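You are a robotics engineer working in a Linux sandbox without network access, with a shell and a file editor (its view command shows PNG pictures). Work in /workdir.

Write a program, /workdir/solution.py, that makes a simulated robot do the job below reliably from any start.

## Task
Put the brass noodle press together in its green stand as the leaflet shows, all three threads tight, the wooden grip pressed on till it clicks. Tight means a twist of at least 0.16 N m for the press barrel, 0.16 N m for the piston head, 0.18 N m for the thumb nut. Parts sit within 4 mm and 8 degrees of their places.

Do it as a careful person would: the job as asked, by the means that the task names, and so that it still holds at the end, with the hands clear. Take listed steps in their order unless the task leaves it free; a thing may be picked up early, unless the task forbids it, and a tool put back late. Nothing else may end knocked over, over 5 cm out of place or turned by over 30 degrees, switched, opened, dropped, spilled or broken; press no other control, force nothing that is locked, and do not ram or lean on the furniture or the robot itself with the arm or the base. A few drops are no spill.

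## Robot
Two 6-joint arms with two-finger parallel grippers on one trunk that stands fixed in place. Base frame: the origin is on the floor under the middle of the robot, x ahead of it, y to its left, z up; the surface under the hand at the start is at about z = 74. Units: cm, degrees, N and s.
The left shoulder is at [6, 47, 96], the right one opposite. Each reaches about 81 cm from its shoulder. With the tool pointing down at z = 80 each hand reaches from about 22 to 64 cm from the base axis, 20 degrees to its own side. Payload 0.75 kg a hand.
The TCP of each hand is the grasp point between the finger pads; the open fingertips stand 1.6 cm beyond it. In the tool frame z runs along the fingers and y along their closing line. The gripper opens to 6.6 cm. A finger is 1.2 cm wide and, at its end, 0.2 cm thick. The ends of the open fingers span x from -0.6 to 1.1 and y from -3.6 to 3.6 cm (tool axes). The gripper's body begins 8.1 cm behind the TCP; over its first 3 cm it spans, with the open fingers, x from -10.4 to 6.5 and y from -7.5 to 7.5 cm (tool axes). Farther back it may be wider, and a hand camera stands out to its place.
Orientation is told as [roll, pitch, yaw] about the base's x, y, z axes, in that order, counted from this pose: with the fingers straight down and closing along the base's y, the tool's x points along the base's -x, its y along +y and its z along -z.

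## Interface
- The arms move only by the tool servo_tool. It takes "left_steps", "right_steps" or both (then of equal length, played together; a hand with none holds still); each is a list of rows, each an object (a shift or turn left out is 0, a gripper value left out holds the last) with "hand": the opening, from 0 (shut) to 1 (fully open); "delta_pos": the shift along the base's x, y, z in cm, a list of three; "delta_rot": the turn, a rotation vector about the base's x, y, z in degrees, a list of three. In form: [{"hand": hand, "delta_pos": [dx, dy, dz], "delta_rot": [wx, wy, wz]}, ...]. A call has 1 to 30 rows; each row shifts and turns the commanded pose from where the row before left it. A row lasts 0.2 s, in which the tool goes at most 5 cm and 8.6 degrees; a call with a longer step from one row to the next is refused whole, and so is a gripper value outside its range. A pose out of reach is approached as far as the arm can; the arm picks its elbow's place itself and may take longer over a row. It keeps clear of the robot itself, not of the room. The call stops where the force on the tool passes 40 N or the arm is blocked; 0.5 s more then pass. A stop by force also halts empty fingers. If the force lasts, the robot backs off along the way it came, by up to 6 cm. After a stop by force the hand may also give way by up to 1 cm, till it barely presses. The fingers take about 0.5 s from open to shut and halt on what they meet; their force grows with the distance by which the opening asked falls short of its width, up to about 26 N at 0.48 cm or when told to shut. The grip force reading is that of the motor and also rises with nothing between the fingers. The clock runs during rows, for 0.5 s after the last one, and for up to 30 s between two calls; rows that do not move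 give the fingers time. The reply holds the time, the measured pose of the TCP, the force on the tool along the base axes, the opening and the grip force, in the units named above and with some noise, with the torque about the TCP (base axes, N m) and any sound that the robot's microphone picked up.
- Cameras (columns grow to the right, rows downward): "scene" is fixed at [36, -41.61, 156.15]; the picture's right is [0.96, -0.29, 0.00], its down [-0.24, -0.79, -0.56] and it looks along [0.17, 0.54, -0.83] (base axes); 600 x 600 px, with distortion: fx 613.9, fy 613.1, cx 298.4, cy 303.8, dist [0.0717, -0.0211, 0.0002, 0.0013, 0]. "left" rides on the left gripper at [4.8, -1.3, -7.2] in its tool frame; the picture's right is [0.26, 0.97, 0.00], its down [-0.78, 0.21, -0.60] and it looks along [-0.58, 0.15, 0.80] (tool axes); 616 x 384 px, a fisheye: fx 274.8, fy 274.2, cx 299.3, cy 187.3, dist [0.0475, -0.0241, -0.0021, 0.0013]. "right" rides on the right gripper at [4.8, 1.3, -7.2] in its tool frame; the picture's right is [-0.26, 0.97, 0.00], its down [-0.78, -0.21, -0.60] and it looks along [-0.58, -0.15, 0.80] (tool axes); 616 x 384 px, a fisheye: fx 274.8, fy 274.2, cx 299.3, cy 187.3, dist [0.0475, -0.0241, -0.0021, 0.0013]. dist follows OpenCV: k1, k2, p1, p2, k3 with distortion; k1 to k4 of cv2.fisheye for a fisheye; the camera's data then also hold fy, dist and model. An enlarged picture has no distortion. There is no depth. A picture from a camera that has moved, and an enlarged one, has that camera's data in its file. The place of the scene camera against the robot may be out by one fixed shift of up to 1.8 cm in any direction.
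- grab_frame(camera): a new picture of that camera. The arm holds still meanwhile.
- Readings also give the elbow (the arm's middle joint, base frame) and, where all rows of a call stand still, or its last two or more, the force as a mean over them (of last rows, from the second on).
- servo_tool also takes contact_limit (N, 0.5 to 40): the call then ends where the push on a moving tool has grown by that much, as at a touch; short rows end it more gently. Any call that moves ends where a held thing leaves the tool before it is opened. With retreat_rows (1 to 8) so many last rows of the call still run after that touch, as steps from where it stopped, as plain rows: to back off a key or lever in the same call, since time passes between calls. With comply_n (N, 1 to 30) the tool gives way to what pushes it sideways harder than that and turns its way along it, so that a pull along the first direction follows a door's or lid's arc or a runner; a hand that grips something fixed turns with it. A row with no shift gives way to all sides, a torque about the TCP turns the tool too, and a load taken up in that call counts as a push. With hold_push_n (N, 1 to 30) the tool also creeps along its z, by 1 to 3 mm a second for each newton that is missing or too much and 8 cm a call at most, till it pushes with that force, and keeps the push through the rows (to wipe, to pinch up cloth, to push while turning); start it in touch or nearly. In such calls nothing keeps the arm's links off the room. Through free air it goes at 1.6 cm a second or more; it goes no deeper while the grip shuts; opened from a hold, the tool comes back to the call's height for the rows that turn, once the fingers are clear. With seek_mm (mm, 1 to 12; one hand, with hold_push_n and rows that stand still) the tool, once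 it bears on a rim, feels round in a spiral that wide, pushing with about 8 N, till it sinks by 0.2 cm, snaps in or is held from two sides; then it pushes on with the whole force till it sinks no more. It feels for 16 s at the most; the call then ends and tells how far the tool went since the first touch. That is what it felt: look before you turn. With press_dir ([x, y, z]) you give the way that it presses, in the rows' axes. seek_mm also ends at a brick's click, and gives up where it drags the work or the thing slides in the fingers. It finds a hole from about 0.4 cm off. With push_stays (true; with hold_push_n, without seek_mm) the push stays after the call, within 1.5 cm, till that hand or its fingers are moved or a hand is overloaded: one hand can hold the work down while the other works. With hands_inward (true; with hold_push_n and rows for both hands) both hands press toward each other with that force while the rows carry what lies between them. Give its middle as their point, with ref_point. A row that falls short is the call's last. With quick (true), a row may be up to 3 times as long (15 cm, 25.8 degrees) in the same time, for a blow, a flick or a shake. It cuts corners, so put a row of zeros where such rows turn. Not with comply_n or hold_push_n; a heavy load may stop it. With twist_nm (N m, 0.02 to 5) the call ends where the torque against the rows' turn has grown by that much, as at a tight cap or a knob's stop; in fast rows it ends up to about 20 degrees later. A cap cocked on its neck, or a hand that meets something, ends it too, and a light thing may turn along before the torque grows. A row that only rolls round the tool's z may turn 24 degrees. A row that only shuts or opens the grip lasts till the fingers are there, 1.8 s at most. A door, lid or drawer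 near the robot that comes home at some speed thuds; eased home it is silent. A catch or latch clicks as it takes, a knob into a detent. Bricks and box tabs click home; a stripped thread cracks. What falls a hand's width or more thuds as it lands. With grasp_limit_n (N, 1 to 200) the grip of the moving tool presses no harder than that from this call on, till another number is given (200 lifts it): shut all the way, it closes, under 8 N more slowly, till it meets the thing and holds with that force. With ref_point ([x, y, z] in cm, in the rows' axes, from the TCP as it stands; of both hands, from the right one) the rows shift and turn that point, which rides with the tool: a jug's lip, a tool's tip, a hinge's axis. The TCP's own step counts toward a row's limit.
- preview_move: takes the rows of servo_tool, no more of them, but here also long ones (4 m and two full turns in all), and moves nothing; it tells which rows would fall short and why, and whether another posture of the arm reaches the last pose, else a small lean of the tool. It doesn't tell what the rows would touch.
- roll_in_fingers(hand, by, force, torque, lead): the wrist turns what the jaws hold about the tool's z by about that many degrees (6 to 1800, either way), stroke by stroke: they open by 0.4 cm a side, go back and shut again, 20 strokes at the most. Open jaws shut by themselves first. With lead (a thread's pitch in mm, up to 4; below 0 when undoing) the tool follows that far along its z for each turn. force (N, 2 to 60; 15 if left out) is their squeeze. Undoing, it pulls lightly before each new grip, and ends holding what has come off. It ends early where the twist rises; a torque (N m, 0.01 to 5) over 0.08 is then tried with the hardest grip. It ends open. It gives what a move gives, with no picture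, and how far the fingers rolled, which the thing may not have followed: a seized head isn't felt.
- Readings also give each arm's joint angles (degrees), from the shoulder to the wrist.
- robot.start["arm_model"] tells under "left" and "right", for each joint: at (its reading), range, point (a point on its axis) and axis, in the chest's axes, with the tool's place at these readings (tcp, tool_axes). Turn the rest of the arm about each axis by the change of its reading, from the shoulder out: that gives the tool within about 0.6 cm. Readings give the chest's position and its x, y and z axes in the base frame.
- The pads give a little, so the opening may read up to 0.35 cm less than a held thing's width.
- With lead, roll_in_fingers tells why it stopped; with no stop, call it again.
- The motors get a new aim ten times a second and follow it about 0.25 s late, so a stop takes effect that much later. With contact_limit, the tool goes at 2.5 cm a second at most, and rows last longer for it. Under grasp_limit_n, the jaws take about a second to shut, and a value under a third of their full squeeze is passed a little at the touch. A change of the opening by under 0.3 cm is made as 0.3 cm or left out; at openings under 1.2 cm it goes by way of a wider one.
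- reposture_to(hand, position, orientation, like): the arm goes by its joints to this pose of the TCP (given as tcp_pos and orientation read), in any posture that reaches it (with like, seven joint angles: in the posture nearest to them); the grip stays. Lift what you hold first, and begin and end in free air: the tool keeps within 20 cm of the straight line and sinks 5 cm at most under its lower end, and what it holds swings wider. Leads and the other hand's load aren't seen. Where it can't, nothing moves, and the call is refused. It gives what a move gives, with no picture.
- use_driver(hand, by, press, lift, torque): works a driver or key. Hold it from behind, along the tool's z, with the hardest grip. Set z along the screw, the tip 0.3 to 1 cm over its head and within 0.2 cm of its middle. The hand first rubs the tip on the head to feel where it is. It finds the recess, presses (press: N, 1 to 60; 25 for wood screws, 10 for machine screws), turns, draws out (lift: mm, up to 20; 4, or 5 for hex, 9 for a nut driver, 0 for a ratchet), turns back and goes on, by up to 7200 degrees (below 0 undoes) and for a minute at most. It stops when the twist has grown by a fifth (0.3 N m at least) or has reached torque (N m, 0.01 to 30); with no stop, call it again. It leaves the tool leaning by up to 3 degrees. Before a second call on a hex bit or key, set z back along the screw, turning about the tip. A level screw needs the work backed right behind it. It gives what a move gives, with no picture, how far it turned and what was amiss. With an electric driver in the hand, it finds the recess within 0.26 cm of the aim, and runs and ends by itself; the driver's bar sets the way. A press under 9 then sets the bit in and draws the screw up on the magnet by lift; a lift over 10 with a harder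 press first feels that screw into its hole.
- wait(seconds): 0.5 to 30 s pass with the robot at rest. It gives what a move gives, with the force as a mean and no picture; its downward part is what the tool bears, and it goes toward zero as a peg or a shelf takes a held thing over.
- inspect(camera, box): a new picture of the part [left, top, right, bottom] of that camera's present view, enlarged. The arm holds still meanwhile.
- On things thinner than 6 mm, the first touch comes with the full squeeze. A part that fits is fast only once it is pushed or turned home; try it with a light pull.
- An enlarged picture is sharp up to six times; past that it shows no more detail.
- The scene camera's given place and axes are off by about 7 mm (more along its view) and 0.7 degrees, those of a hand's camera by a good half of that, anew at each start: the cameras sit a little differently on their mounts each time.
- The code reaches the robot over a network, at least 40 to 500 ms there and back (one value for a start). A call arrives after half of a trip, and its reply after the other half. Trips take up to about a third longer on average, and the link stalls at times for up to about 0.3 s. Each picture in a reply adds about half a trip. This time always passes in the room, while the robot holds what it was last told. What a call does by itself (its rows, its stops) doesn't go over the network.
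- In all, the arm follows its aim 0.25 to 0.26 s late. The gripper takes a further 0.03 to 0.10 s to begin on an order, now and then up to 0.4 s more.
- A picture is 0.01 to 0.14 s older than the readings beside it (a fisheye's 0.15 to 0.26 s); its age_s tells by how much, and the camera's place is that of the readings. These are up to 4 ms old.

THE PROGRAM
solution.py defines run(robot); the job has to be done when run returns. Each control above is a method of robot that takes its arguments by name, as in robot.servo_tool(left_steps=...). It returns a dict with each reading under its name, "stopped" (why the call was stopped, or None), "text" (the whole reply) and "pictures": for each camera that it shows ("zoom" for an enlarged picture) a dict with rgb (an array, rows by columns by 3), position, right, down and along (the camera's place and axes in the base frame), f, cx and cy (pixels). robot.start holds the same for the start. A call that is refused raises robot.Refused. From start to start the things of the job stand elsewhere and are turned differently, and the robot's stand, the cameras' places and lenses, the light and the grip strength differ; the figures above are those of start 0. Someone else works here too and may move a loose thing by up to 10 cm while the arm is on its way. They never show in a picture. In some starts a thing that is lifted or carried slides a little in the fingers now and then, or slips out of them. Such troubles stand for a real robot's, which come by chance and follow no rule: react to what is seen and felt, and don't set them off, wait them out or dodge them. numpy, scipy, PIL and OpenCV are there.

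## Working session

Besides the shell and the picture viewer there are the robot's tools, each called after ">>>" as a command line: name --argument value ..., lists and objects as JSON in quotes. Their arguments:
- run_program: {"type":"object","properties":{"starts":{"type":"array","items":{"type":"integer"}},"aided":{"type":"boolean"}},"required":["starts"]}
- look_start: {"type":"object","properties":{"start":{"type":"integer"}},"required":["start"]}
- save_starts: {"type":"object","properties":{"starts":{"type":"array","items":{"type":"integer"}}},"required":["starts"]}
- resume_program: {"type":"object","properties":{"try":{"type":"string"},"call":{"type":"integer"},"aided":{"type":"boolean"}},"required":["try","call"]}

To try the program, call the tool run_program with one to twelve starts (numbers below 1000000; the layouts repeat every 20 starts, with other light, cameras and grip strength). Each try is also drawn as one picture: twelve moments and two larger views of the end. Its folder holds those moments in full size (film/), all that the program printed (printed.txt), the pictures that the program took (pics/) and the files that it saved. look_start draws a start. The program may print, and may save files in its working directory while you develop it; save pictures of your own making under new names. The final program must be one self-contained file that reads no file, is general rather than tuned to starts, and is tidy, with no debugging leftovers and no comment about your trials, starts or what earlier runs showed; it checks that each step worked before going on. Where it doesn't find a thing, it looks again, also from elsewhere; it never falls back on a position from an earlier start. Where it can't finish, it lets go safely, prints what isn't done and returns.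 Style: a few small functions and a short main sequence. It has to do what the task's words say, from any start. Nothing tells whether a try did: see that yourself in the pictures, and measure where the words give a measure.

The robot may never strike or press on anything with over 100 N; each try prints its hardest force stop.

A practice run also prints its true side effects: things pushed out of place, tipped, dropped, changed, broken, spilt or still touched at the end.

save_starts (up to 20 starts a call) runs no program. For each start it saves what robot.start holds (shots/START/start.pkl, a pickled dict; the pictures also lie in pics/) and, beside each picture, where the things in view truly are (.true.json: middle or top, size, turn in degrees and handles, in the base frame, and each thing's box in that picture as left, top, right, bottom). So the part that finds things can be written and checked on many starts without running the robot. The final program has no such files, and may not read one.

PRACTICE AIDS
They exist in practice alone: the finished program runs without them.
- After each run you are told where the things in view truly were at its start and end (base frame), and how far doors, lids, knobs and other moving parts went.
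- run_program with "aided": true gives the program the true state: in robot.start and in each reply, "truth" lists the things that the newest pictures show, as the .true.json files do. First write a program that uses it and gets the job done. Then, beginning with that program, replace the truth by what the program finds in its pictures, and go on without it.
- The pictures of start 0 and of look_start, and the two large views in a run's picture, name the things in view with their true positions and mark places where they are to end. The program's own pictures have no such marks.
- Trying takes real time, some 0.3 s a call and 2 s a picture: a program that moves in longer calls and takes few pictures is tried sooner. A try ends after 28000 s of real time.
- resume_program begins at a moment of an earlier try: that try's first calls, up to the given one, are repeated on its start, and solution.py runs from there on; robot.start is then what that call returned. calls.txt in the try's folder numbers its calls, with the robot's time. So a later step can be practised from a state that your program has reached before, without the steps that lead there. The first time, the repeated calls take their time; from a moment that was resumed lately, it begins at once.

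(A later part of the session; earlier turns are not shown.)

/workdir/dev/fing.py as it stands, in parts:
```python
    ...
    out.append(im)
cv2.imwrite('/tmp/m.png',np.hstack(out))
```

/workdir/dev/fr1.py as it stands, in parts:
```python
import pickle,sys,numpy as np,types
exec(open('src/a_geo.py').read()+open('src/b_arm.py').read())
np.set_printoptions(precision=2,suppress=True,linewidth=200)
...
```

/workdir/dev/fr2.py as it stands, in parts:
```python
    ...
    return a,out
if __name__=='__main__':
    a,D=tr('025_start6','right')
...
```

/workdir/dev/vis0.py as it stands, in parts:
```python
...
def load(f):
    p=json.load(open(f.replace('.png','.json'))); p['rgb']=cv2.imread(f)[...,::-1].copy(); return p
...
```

```bash
cd /workdir && python3 - <<'E'
import json,glob,pickle,numpy as np
for run in ['006_start3','026_start6']:
    for f in sorted(glob.glob(f'runs/{run}/pics/*.json'))[:12]:
        print(f[-16:],open(f).read()[:260])
L=pickle.load(open('runs/006_start3/log.pkl','rb'))
for n,k,o in L[:14]: print(n,{a:b for a,b in k.items() if 'steps' not in a},list(o)[:4])
print([x for x in L if x[0]=='inspect'][0][2]['text'][:1500])
E
```

```text
cs/000_left.json {"position": [22.33, 9.0, 114.54], "right": [-0.2535, 0.9672, 0.0199], "down": [0.782, 0.1928, 0.5927], "along": [0.5694, 0.1658, -0.8051], "f": 274.8, "cx": 299.3, "cy": 187.3, "fy": 274.2, "dist": [0.0475, -0.0241, -0.0021, 0.0013], "model": "fisheye", "age_
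s/000_right.json {"position": [26.91, -14.37, 110.46], "right": [0.2519, 0.9675, -0.0197], "down": [0.7849, -0.1923, 0.5891], "along": [0.5661, -0.1638, -0.8079], "f": 274.8, "cx": 299.3, "cy": 187.3, "fy": 274.2, "dist": [0.0475, -0.0241, -0.0021, 0.0013], "model": "fisheye",
s/000_scene.json {"position": [31.45, 69.74, 132.66], "right": [-0.9596, -0.2814, 0.0], "down": [-0.165, 0.5628, -0.81], "along": [0.2279, -0.7772, -0.5865], "f": 605.6, "cx": 298.4, "cy": 303.8, "fy": 604.7, "dist": [0.0717, -0.0211, 0.0002, 0.0013, 0], "model": "radial", "ag
s/003_scene.json {"position": [31.45, 69.74, 132.66], "right": [-0.9596, -0.2814, 0.0], "down": [-0.165, 0.5628, -0.81], "along": [0.2279, -0.7772, -0.5865], "f": 605.6, "cx": 298.4, "cy": 303.8, "fy": 604.7, "dist": [0.0717, -0.0211, 0.0002, 0.0013, 0], "model": "radial", "ag
cs/004_zoom.json {"position": [31.45, 69.74, 132.66], "right": [-0.9596, -0.2814, 0.0], "down": [-0.165, 0.5628, -0.81], "along": [0.2279, -0.7772, -0.5865], "f": 3583.2, "cx": 393.2, "cy": -429.4, "age_s": 0.056}
cs/005_zoom.json {"position": [31.45, 69.74, 132.66], "right": [-0.9596, -0.2814, 0.0], "down": [-0.165, 0.5628, -0.81], "along": [0.2279, -0.7772, -0.5865], "f": 4343.0, "cx": 628.5, "cy": -1079.2, "age_s": 0.077}
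cs/006_zoom.json {"position": [31.45, 69.74, 132.66], "right": [-0.9596, -0.2814, 0.0], "down": [-0.165, 0.5628, -0.81], "along": [0.2279, -0.7772, -0.5865], "f": 3574.7, "cx": 5.6, "cy": 439.0, "age_s": 0.118}
cs/007_zoom.json {"position": [31.45, 69.74, 132.66], "right": [-0.9596, -0.2814, 0.0], "down": [-0.165, 0.5628, -0.81], "along": [0.2279, -0.7772, -0.5865], "f": 9223.2, "cx": -654.3, "cy": 1079.4, "age_s": 0.119}
cs/008_zoom.json {"position": [31.45, 69.74, 132.66], "right": [-0.9596, -0.2814, 0.0], "down": [-0.165, 0.5628, -0.81], "along": [0.2279, -0.7772, -0.5865], "f": 3110.2, "cx": 956.3, "cy": -237.3, "age_s": 0.063}
cs/009_zoom.json {"position": [31.45, 69.74, 132.66], "right": [-0.9596, -0.2814, 0.0], "down": [-0.165, 0.5628, -0.81], "along": [0.2279, -0.7772, -0.5865], "f": 3426.5, "cx": 506.8, "cy": 637.9, "age_s": 0.12}
cs/010_zoom.json {"position": [31.45, 69.74, 132.66], "right": [-0.9596, -0.2814, 0.0], "down": [-0.165, 0.5628, -0.81], "along": [0.2279, -0.7772, -0.5865], "f": 8863.6, "cx": 7.5, "cy": 1141.4, "age_s": 0.102}
cs/011_zoom.json {"position": [31.45, 69.74, 132.66], "right": [-0.9596, -0.2814, 0.0], "down": [-0.165, 0.5628, -0.81], "along": [0.2279, -0.7772, -0.5865], "f": 7172.0, "cx": 553.5, "cy": 1126.1, "age_s": 0.092}
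/1007_right.json {"position": [42.23, 2.71, 98.48], "right": [-0.0379, 0.9789, 0.2011], "down": [0.2413, -0.1863, 0.9524], "along": [0.9697, 0.0847, -0.2291], "f": 274.8, "cx": 299.3, "cy": 187.3, "fy": 274.2, "dist": [0.0475, -0.0241, -0.0021, 0.0013], "model": "fisheye", "ag
/1018_right.json {"position": [56.94, -30.75, 104.16], "right": [-0.6618, 0.7163, 0.2214], "down": [0.2902, -0.0275, 0.9566], "along": [0.6912, 0.6974, -0.1897], "f": 274.8, "cx": 299.3, "cy": 187.3, "fy": 274.2, "dist": [0.0475, -0.0241, -0.0021, 0.0013], "model": "fisheye", 
/1021_right.json {"position": [46.37, -8.19, 103.12], "right": [-0.7248, 0.6525, 0.2212], "down": [0.2868, -0.006, 0.9579], "along": [0.6264, 0.7578, -0.1827], "f": 274.8, "cx": 299.3, "cy": 187.3, "fy": 274.2, "dist": [0.0475, -0.0241, -0.0021, 0.0013], "model": "fisheye", "a
/1026_right.json {"position": [46.49, -8.51, 102.32], "right": [-0.7253, 0.6519, 0.2211], "down": [0.2871, -0.0057, 0.9579], "along": [0.6257, 0.7582, -0.1831], "f": 274.8, "cx": 299.3, "cy": 187.3, "fy": 274.2, "dist": [0.0475, -0.0241, -0.0021, 0.0013], "model": "fisheye", "
/1029_right.json {"position": [46.54, -8.45, 102.03], "right": [-0.725, 0.6521, 0.2217], "down": [0.2879, -0.0054, 0.9577], "along": [0.6257, 0.7581, -0.1838], "f": 274.8, "cx": 299.3, "cy": 187.3, "fy": 274.2, "dist": [0.0475, -0.0241, -0.0021, 0.0013], "model": "fisheye", "a
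/1031_right.json {"position": [46.51, -8.52, 101.64], "right": [-0.7245, 0.6524, 0.2223], "down": [0.2898, -0.0044, 0.9571], "along": [0.6254, 0.7579, -0.1859], "f": 274.8, "cx": 299.3, "cy": 187.3, "fy": 274.2, "dist": [0.0475, -0.0241, -0.0021, 0.0013], "model": "fisheye", "
/1033_right.json {"position": [46.54, -8.51, 101.51], "right": [-0.7247, 0.652, 0.2234], "down": [0.2888, -0.007, 0.9574], "along": [0.6258, 0.7582, -0.1831], "f": 274.8, "cx": 299.3, "cy": 187.3, "fy": 274.2, "dist": [0.0475, -0.0241, -0.0021, 0.0013], "model": "fisheye", "ag
/1035_right.json {"position": [46.53, -8.56, 101.16], "right": [-0.7238, 0.6534, 0.222], "down": [0.2872, -0.0075, 0.9578], "along": [0.6275, 0.757, -0.1823], "f": 274.8, "cx": 299.3, "cy": 187.3, "fy": 274.2, "dist": [0.0475, -0.0241, -0.0021, 0.0013], "model": "fisheye", "ag
/1037_right.json {"position": [46.55, -8.58, 100.92], "right": [-0.7248, 0.6526, 0.2209], "down": [0.2861, -0.0067, 0.9582], "along": [0.6268, 0.7577, -0.1818], "f": 274.8, "cx": 299.3, "cy": 187.3, "fy": 274.2, "dist": [0.0475, -0.0241, -0.0021, 0.0013], "model": "fisheye", "
/1039_right.json {"position": [46.59, -8.55, 100.57], "right": [-0.724, 0.6532, 0.2218], "down": [0.2886, -0.0052, 0.9574], "along": [0.6265, 0.7572, -0.1848], "f": 274.8, "cx": 299.3, "cy": 187.3, "fy": 274.2, "dist": [0.0475, -0.0241, -0.0021, 0.0013], "model": "fisheye", "a
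/1041_right.json {"position": [46.59, -8.56, 100.36], "right": [-0.7247, 0.6527, 0.2208], "down": [0.2868, -0.0057, 0.958], "along": [0.6266, 0.7576, -0.1831], "f": 274.8, "cx": 299.3, "cy": 187.3, "fy": 274.2, "dist": [0.0475, -0.0241, -0.0021, 0.0013], "model": "fisheye", "a
/1043_right.json {"position": [46.52, -8.56, 99.9], "right": [-0.724, 0.6531, 0.222], "down": [0.2884, -0.0058, 0.9575], "along": [0.6266, 0.7573, -0.1841], "f": 274.8, "cx": 299.3, "cy": 187.3, "fy": 274.2, "dist": [0.0475, -0.0241, -0.0021, 0.0013], "model": "fisheye", "age_
start {} ['stopped', 'text', 'time_s', 'left_tcp_pos']
servo_tool {} ['stopped', 'text', 'time_s', 'left_tcp_pos']
servo_tool {} ['stopped', 'text', 'time_s', 'left_tcp_pos']
grab_frame {'camera': 'scene'} ['stopped', 'text', 'taken', 'truth']
inspect {'camera': 'scene', 'box': [np.float64(231.7987580137509), np.float64(376.66918628107413), np.float64(333.3758018986881), np.float64(478.24623016601134)]} ['stopped', 'text', '5.92 times; it has an f, cx and cy of its own', 'truth']
inspect {'camera': 'scene', 'box': [np.float64(210.3445097156395), np.float64(455.46702519367625), np.float64(294.3742071934172), np.float64(539.496722671454)]} ['stopped', 'text', '7.17 times; it has an f, cx and cy of its own', 'truth']
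inspect {'camera': 'scene', 'box': [np.float64(297.5871423456162), np.float64(229.36697460873074), np.float64(399.2486693744898), np.float64(331.02850163760434)]} ['stopped', 'text', '5.90 times; it has an f, cx and cy of its own', 'truth']
inspect {'camera': 'scene', 'box': [np.float64(341.4999138968903), np.float64(232.9036607280832), np.float64(380.8713795445328), np.float64(272.27512637572573)]} ['stopped', 'text', '15.23 times; it has an f, cx and cy of its own', 'truth']
inspect {'camera': 'scene', 'box': [np.float64(111.21191733422006), np.float64(350.2387867703225), np.float64(228.4971278570314), np.float64(467.52399729313385)]} ['stopped', 'text', '5.14 times; it has an f, cx and cy of its own', 'truth']
inspect {'camera': 'scene', 'box': [np.float64(208.69498356674134), np.float64(190.9097853742962), np.float64(314.87402122568767), np.float64(297.08882303324253)]} ['stopped', 'text', '5.66 times; it has an f, cx and cy of its own', 'truth']
inspect {'camera': 'scene', 'box': [np.float64(297.8973163468614), np.float64(225.78589555231846), np.float64(338.933462308031), np.float64(266.8220415134881)]} ['stopped', 'text', '14.64 times; it has an f, cx and cy of its own', 'truth']
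inspect {'camera': 'scene', 'box': [np.float64(251.5764081639566), np.float64(208.73863742863574), np.float64(302.2780427603506), np.float64(259.4402720250298)]} ['stopped', 'text', '11.84 times; it has an f, cx and cy of its own', 'truth']
inspect {'camera': 'scene', 'box': [np.float64(231.3624140367171), np.float64(278.23088345191815), np.float64(360.57794359814176), np.float64(407.4464130133428)]} ['stopped', 'text', '4.65 times; it has an f, cx and cy of its own', 'truth']
inspect {'camera': 'left', 'box': [np.float64(125.868110565152), 0, np.float64(470.3066907132837), np.float64(332.511042631033)]} ['stopped', 'text', '1.30 times; it has an f, cx and cy of its own', 'truth']
5.92 times; it has an f, cx and cy of its own
```

```bash
cd /workdir && cat > src/a_geo.py <<'E'
"""Puts the noodle press together. Lengths are in cm, angles in degrees, poses are 4 x 4 matrices."""
from dataclasses import dataclass
from itertools import product

import cv2
import numpy as np
from numpy.linalg import inv, norm, solve
from scipy.optimize import least_squares
from scipy.spatial import ConvexHull
from scipy.spatial.transform import Rotation

UP = np.array([0.0, 0.0, 1.0])
DOWNWARD = np.diag([-1.0, 1.0, -1.0])


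class Trouble(Exception):
    """A step could not be done."""


# ---------------------------------------------------------------- poses

def pose(place=(0, 0, 0), turn=(0, 0, 0)):
    T = np.eye(4)
    T[:3, :3], T[:3, 3] = cv2.Rodrigues(np.radians(np.array(turn, float)))[0], place
    return T


def turn_of(T):
    return Rotation.from_matrix(T[:3, :3]).as_rotvec(degrees=True)


def gap(A, B):
    """The shift and the turn, in the outer axes, that lead from pose A to pose B."""
    return np.r_[B[:3, 3] - A[:3, 3], turn_of(B @ inv(A))]


def moved(T, step):
    return pose(T[:3, 3] + step[:3], step[3:]) @ pose(-T[:3, 3]) @ T


def raised(T, dz):
    return pose(UP * dz) @ T


def apply(T, points):
    return np.asarray(points) @ T[:3, :3].T + T[:3, 3]


def unit(v):
    return v / np.maximum(norm(v, axis=-1, keepdims=True), 1e-9)


def wrap(angle, period=360):
    return (angle + period / 2) % period - period / 2


def bearing(v):
    return np.degrees(np.arctan2(v[1], v[0]))


def tilt_of(T):
    return np.degrees(np.arccos(np.clip(T[2, 2], -1, 1)))


def leaning(point, lean, heading, back=0.0):
    """A hand pose whose fingers lean from plumb towards heading, with the TCP short of point by back."""
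    return pose(point, UP * heading) @ pose(turn=(0, 180 - lean, 0)) @ pose((0, 0, -back))
E
cat > src/c_shapes.py <<'E'


# ---------------------------------------------------------------- shapes

SPACING = 0.12


def line(a, b):
    """Points along a straight edge, each followed by the edge's direction."""
    count = int(norm(b - a) / SPACING + 0.5)
    return np.c_[a + np.outer((np.arange(count) + 0.5) / max(count, 1), b - a), np.tile(unit(b - a), (count, 1))]


class Lathe:
    """A turned body: an outline of (radius, height) pairs swept round an upright axis that stands at x."""

    def __init__(self, *outline, x=0.0, slot=0.0):
        self.outline, self.foot, self.slot = np.array(outline, float), np.array([x, 0, 0]), slot
        self.sides = np.roll(self.outline, -1, 0) - self.outline

    def edges(self, eye):
        eye, found = eye - self.foot, []
        for (r, z), side, last in zip(self.outline, self.sides, np.roll(self.sides, 1, 0)):
            angles = np.linspace(0, 2 * np.pi, int(2 * np.pi * r / SPACING), endpoint=False)
            out = np.c_[np.cos(angles), np.sin(angles), 0 * angles]
            before, after = (dz * (out @ eye - r) > dr * (eye[2] - z) for dr, dz in (last, side))
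            shows = (before != after) | (before & (unit(side) @ unit(last) < 0.5))
            found.append(np.c_[r * out + z * UP, -out[:, 1], out[:, 0], out[:, 2]][shows])
            cosine = (r + side[0] / side[1] * (eye[2] - z)) / norm(eye[:2]) if side[1] > 0 else 1
            for sign in (1, -1) if abs(cosine) < 1 else ():
                angle = np.arctan2(eye[1], eye[0]) + sign * np.arccos(cosine)
                plane = np.array([[np.cos(angle), np.sin(angle), 0], UP])
                found.append(line((r, z) @ plane, ((r, z) + side) @ plane))
        found = np.vstack(found)
        return found[np.abs(found[:, 1]) >= self.slot] + np.r_[self.foot, 0, 0, 0]

    def hides(self, eye, points):
        (x, y, z), (dx, dy, dz) = (points - self.foot).T, unit(eye - points).T
        (radius, base), (widening, rise) = self.outline.T[..., None], self.sides.T[..., None]
        rise = np.where(rise == 0, 1e-4, rise)
        r, dr = radius + widening / rise * (z - base), widening / rise * dz
        a, b, c = dx * dx + dy * dy - dr * dr, x * dx + y * dy - r * dr, x * x + y * y - r * r
        with np.errstate(all="ignore"):
            hits = (np.sqrt(b * b - a * c) * [[[1]], [[-1]]] - b) / a
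            return ((hits > 0.05) & (np.abs((z + hits * dz - base) / rise - 0.5) <= 0.5)).any((0, 1))


class Block:
    """A convex body round the given corners, grown by a rounded skin."""

    def __init__(self, corners, skin=0.0):
        self.hull, self.skin = ConvexHull(list(corners)), skin

    def edges(self, eye):
        hull, found = self.hull, [np.zeros((0, 6))]
        facing = hull.equations @ np.r_[eye, 1] > 0
        for face, corner in zip(*np.nonzero(facing[:, None] & ~facing[hull.neighbors])):
            a, b = hull.points[np.delete(hull.simplices[face], corner)]
            out = unit(np.cross(b - a, eye - a))
            out *= self.skin * np.sign(out @ (a - hull.points.mean(0)))
            found.append(line(a + out, b + out))
        return np.vstack(found)

    def hides(self, eye, points):
        normals, offsets = self.hull.equations[:, :3], self.hull.equations[:, 3] - 0.6 * self.skin
        slope = unit(eye - points) @ normals.T + 1e-9
        crossing = -(points @ normals.T + offsets) / slope
        return np.where(slope > 0, crossing, np.inf).min(1) > np.where(slope < 0, crossing, 0).max(1)

    def distance(self, points):
        return (points @ self.hull.equations[:, :3].T + self.hull.equations[:, 3]).max(1) - self.skin


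def bar(xs, ys, zs, skin=0.0):
    return Block(product(*[(low + skin, high - skin) for low, high in (xs, ys, zs)]), skin)


def gripper(opening):
    """The fingers, the rail behind them, the camera and the housing opposite it, in the tool's axes."""
    sections = [((-0.45, 0.65), (0, 0.2), 1.6), ((-2.4, 2.1), (0.5, 2.4), -3.5), ((-3, 3), (0.7, 2.9), -6)]
    fingers = [Block(((x, side * (opening / 2 + y), z) for xs, ys, z in sections for x, y in product(xs, ys)), 0.1)
               for side in (1, -1)]
    return fingers + [bar((-2.9, 2.9), (-7.5, 7.5), (-20, -6.8)), bar((3, 6.6), (-2.6, 2.6), (-8.8, -6.4), 1),
                      bar((-10.4, 0), (-3, 3), (-14, -8.1))]


SHAPES = {
    "stand": [Lathe((3.08, 1.4), (3.69, 1.4), (3.69, 2.11), (3.08, 2.11), slot=0.8),
              bar((-6.98, 6.98), (-5.48, 5.48), (0.18, 1.4), 0.38)],
    "barrel": [Lathe((2.36, 0), (2.48, 0), (2.48, 8.37), (2.36, 8.37))],
    "head": [Lathe((0, 0), (2.05, 0), (2.05, 0.61), (0.6, 0.61), (0.6, 1.62), (2.89, 1.62), (2.89, 2.84), (1.09, 2.99),
                   (0.95, 4.2), (0.6, 4.2), (0.6, 9.38), (1.2, 9.8), (1.2, 10.1), (0.5, 10.1), (0.5, 11.33),
                   (0.3, 11.63), (0.3, 12.73), (0.19, 12.9), (0, 12.9))],
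    "ring": [Lathe((2, 0), (2.88, 0), (2.88, 1.5), (2.62, 1.5), (2.62, 0.23), (2, 0.23)),
             bar((2.7, 3.97), (-0.43, 0.43), (0, 1.2), 0.08), bar((-3.97, -2.7), (-0.43, 0.43), (0, 1.2), 0.08)],
    "disc": [Lathe((0, 0), (2.4, 0), (2.4, 0.21), (0, 0.21))],
    "crank": [Lathe((0.53, 0), (1.13, 0), (1.13, 1.5), (0.53, 1.5)),
              bar((0.8, 6), (-0.6, 0.6), (0, 0.8), 0.1), bar((-6, -0.8), (-0.6, 0.6), (0, 0.8), 0.1),
              Lathe((0, 0.8), (0.4, 0.8), (0.4, 3.37), (0.28, 3.7), (0, 3.7), x=5.2),
              Lathe((0, 0.8), (0.58, 0.8), (0.77, 1.07), (0.8, 1.46), (0.5, 1.92), (0, 2), x=-5.2)],
    "grip": [Lathe((0, 0), (1.02, 0), (1.056, 2.99), (1.244, 3.58), (1.05, 4.19), (0, 4.4))],
    "nut": [Lathe((0, 0), (1.275, 0), (1.275, 1.2), (0.89, 1.6), (0.29, 1.77), (0, 1.78))],
    "washer": [Lathe((0.353, 0), (1.082, 0), (1.082, 0.3), (0.353, 0.3))],
}


class Thing:
    """A shape at a pose that is known to within doubt, a covariance of shifts and turns in its own axes."""

    def __init__(self, name, T, *spread):
        self.name, self.solids, self.hand = name, SHAPES[name], None
        self.pose, self.doubt, self.match = T, np.zeros((6, 6)), 0.0
        self.loosen(*spread)

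    @property
    def pose(self):
        return self.hand.pose @ self.local if self.hand else self.local

    @pose.setter
    def pose(self, T):
        self.local = inv(self.hand.pose) @ T if self.hand else T

    def ride(self, hand):
        self.hand, self.pose = hand, self.pose

    def loosen(self, across, up, tilt, yaw=0.01):
        self.doubt = self.doubt + np.diag(np.square([across, across, up, tilt, tilt, yaw]))

    def outline(self):
        """Points all round the thing, in the base frame."""
        eyes = [(90, 40, 70), (-90, -40, 70), (-40, 90, 70)]
        return apply(self.pose, np.vstack([s.edges(np.array(eye, float))[::4, :3] for s in self.solids for eye in eyes]))
E
cat > src/d_see.py <<'E'


# ---------------------------------------------------------------- seeing

def camera_pose(picture):
    return pose(picture["position"], turn_of(np.array([picture[axis] for axis in ("right", "down", "along")]).T))


def sample(image, pixels):
    pixels = np.float32(pixels)
    return cv2.remap(image, pixels[..., 0], pixels[..., 1], cv2.INTER_LINEAR)


class View:
    """An enlarged picture with its camera's true pose. Screens are (solid, pose) pairs that may hide things."""

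    def __init__(self, picture, T, screens=()):
        self.pose, self.screens = T, list(screens)
        self.focal, self.centre = picture["f"], np.array([picture["cx"], picture["cy"]])
        self.image = cv2.GaussianBlur(np.float32(picture["rgb"]), (0, 0), 0.9)

    def pixels(self, points):
        seen = apply(inv(self.pose), points)
        return seen[..., :2] / np.maximum(seen[..., 2:], 0.1) * self.focal + self.centre

    def scale(self, T):
        """Pixels per cm at a pose."""
        return self.focal / max(apply(inv(self.pose), T[:3, 3])[2], 1)

    def inside(self, pixels, margin=3):
        return ((pixels > margin) & (pixels < np.array(self.image.shape[1::-1]) - margin - 1)).all(-1)

    def edges(self, solids, T, screens=()):
        """The edge points of solids at pose T that nothing hides, in their own axes, and their normals in the picture."""
        eye = self.pose[:3, 3]
        found = np.vstack([solid.edges(apply(inv(T), eye)) for solid in solids])
        for solid, S in [(solid, T) for solid in solids] + list(screens):
            found = found[~solid.hides(apply(inv(S), eye), apply(inv(S) @ T, found[:, :3]))]
        along = self.pixels(apply(T, found[:, :3] + 0.01 * found[:, 3:])) - self.pixels(apply(T, found[:, :3]))
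        return found[:, :3], unit(along[:, ::-1] * [1, -1])

    def grain(self, blur):
        """For each pixel, how clearly an edge runs through it, as a vector at twice the edge's angle."""
        image = cv2.GaussianBlur(np.log(self.image + 25), (0, 0), blur)
        gx, gy = (cv2.Sobel(image, -1, *order) * blur / 8 for order in ((1, 0), (0, 1)))
        return np.dstack([(gx * gx - gy * gy).sum(2), (2 * gx * gy).sum(2)]) / ((gx * gx + gy * gy).sum(2) + 0.04 ** 2)[..., None]

    def agreement(self, grain, points, normals):
        """How well edge points (..., n, 3) agree with the picture: 1 at best, about 0 by chance."""
        wanted = np.c_[normals[:, 0] ** 2 - normals[:, 1] ** 2, 2 * normals.prod(1)]
        found = sample(grain, self.pixels(points).reshape(-1, len(normals), 2))
        return found.reshape(len(found), -1) @ wanted.ravel() / (len(normals) + 3)

    def crossings(self, pixels, normals, reach):
        """Offsets and strengths of the picture's edges along the normals through the given pixels."""
        steps = np.arange(-reach - 2, reach + 3)
        rays = pixels[:, None] + steps[:, None] * normals[:, None]
        profile = np.mean([sample(self.image, rays + side * normals[:, None, ::-1] * [1, -1]) for side in (-2, 0, 2)], 0)
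        slope = norm(profile[:, 2:] - profile[:, :-2], axis=2)
        left, middle, right = slope[:, :-2], slope[:, 1:-1], slope[:, 2:]
        peak = (middle > left) & (middle >= right) & self.inside(rays[:, 2:-2])
        contrast = (middle / (norm(profile[:, 2:-2], axis=2) + 40)) ** 2
        offsets = steps[2:-2] + peak * (left - right) / np.minimum(2 * (left + right) - 4 * middle, -1e-6)
        return offsets, peak * contrast / (contrast + 0.08 ** 2)


def search(view, grain, thing, solids):
    """The likely shift of a thing that brings its solids into best agreement with the picture: (agreement, pose)."""
    T = thing.pose
    points, normals = view.edges(solids, T, view.screens)
    if len(points) < 20:
        return 0.0, T
    every = len(points) // 120 + 1
    doubt = T[:3, :3] @ thing.doubt[:3, :3] @ T[:3, :3].T
    sideways = np.linalg.svd([T[:3, 3] - view.pose[:3, 3]])[2][1:]
    spread = sideways @ doubt @ sideways.T
    reach = 3 * np.sqrt(np.diag(spread))
    step = max(2 / view.scale(T), 0.04, reach.max() / 70)
    grid = np.array(list(product(*[step * np.arange(-n, n + 1) for n in (reach // step)])))
    odds = (grid @ inv(spread) * grid).sum(1)
    shifts = grid[odds < 9] @ inv(spread) @ sideways @ doubt
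    scores = view.agreement(grain, apply(T, points[::every]) + shifts[:, None], normals[::every])
    best = np.argmax(scores - 0.004 * odds[odds < 9])
    return scores[best], pose(shifts[best]) @ T


def refine(view, thing, T):
    """Moves a thing from pose T onto the picture's edges, weighing them against what was known before."""
    scale, prior = view.scale(T), inv(thing.doubt)
    finest = np.hypot(0.9, 0.012 * scale)
    nudges = [pose(step[:3], step[3:]) for step in np.eye(6) * 1e-3]
    for blur in np.geomspace(2 * finest + 0.1 * scale, finest, 6):
        points, normals = view.edges(thing.solids, T, view.screens)
        pixels = view.pixels(apply(T, points))
        points, normals, pixels = (a[view.inside(pixels)] for a in (points, normals, pixels))
        if len(points) < 20:
            return Thing(thing.name, T, 1, 1, 1)
        J = np.array([((view.pixels(apply(T @ N, points)) - pixels) * normals).sum(1) for N in nudges]).T * 1e3
        offsets, strengths = view.crossings(pixels, normals, int(3 * blur + 1))
        known, step = gap(np.eye(4), inv(T) @ thing.pose), np.zeros(6)
        for _ in range(5):
            shares = strengths * np.exp(-0.5 * ((offsets - (J @ step)[:, None]) / blur) ** 2)
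            weights = 0.25 / blur ** 2 / (shares.sum(1) + 0.15)
            information = prior + J.T * weights * shares.sum(1) @ J
            step = solve(information, prior @ known + J.T * weights @ (shares * offsets).sum(1))
        T = T @ pose(step[:3], step[3:])
    found = Thing(thing.name, T, 1, 1, 1)
    found.doubt, found.match = inv(information), shares.max(1).sum() / (len(points) + 10)
    return found
E
cat > dev/t1.py <<'E'
import pickle,json,time,glob,sys
exec(''.join(open('src/'+f).read() for f in('a_geo.py','c_shapes.py','d_see.py')))
np.set_printoptions(precision=2,suppress=True,linewidth=200)
TRUE=dict(ring=(48.1,20,74.9,-80),disc=(48.1,31,75.9,-90),crank=(47.1,-13.2,74.9,-78),washer=(47.1,-24,75.7,-90),barrel=(61.1,24,74.9,-105),head=(62.1,-13,74.9,-90),nut=(55.1,-24,74.9,-90),grip=(63.1,-24,74.9,-90),stand=(51.1,4,74.9,-90))
TP={k:pose(v[:3],(0,0,v[3])) for k,v in TRUE.items()}
def load(f):
    p=json.load(open(f.replace('.png','.json'))); p['rgb']=cv2.imread(f)[...,::-1].copy(); return p
def draw(v,thing,im=None,col=(0,255,255)):
    if im is None: im=np.clip(v.image,0,255).astype(np.uint8)[...,::-1].copy()
    P,n=v.edges(thing.solids,thing.pose,v.screens)
    for p in v.pixels(apply(thing.pose,P)):
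        if abs(p).max()<5000: cv2.circle(im,tuple(np.round(p*16).astype(int)),14,col,-1,cv2.LINE_AA,4)
    return im
def mont(ims,cols,size=400,out='/tmp/m.png'):
    ims=[cv2.resize(np.pad(i,((0,max(i.shape[:2])-i.shape[0]),(0,max(i.shape[:2])-i.shape[1]),(0,0))),(size,size),interpolation=cv2.INTER_AREA) for i in ims]; ims+=[ims[0]*0]*(-len(ims)%cols)
    cv2.imwrite(out,np.vstack([np.hstack(ims[i:i+cols]) for i in range(0,len(ims),cols)]))
if __name__=='__main__':
  ims=[]
  for run in ['006_start3']:
    for i in range(4,13):
        p=load(f'runs/{run}/pics/{i:03d}_zoom.png'); v=View(p,camera_pose(p))
        name=min(TP,key=lambda k:norm(v.pixels(Thing(k,TP[k],1,1,1).outline().mean(0))-300))
        t0=time.time(); th=Thing(name,TP[name],.8,.8,1,2 if len(SHAPES[name])>1 else .01); g=v.grain(max(1.2,.05*v.scale(th.pose)))
        s,T=search(v,g,th,th.solids); t1=time.time(); f=refine(v,th,T)
        print(name,'%.2f %.2f'%(s,f.match),gap(TP[name],f.pose),np.sqrt(np.diag(f.doubt)),'%.2f %.2f'%(t1-t0,time.time()-t1)); ims.append(draw(v,f))
  mont(ims,3,520)
E
python3 dev/t1.py
```

```text
ring 0.81 0.53 [-0.52  0.38 -0.34  0.17 -0.12 -0.03] [0.07 0.01 0.07 0.15 0.13 0.13] 0.20 0.04
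disc 0.90 0.78 [-0.48  0.27 -0.49 -0.04 -0.15 -0.  ] [0.08 0.03 0.12 0.3  0.29 0.01] 0.14 0.02
crank 0.74 0.54 [-0.59  0.75 -0.13  0.05 -0.32 -0.01] [0.29 0.01 0.19 0.25 0.21 0.06] 0.09 0.04
washer 0.74 0.59 [-0.49  0.08 -0.57 -0.23 -0.16 -0.  ] [0.43 0.07 0.27 0.49 0.42 0.01] 0.18 0.01
barrel 0.81 0.57 [-0.56  0.4  -0.3   0.94  0.37  0.  ] [0.03 0.03 0.05 0.09 0.08 0.01] 0.10 0.02
head 0.75 0.65 [-0.52  0.31 -0.37 -0.08 -0.19  0.  ] [0.08 0.03 0.06 0.07 0.13 0.01] 0.08 0.05
nut 0.87 0.44 [-0.63  0.72 -0.16  0.07 -0.06 -0.  ] [0.31 0.08 0.18 0.65 0.72 0.01] 0.12 0.01
grip 0.84 0.69 [-0.45  0.03 -0.56  0.22 -0.02  0.  ] [0.21 0.07 0.13 0.2  0.36 0.01] 0.11 0.02
stand 0.76 0.65 [-0.49  0.25 -0.46  0.03 -0.23 -0.03] [0.05 0.02 0.05 0.09 0.07 0.07] 0.08 0.04
```

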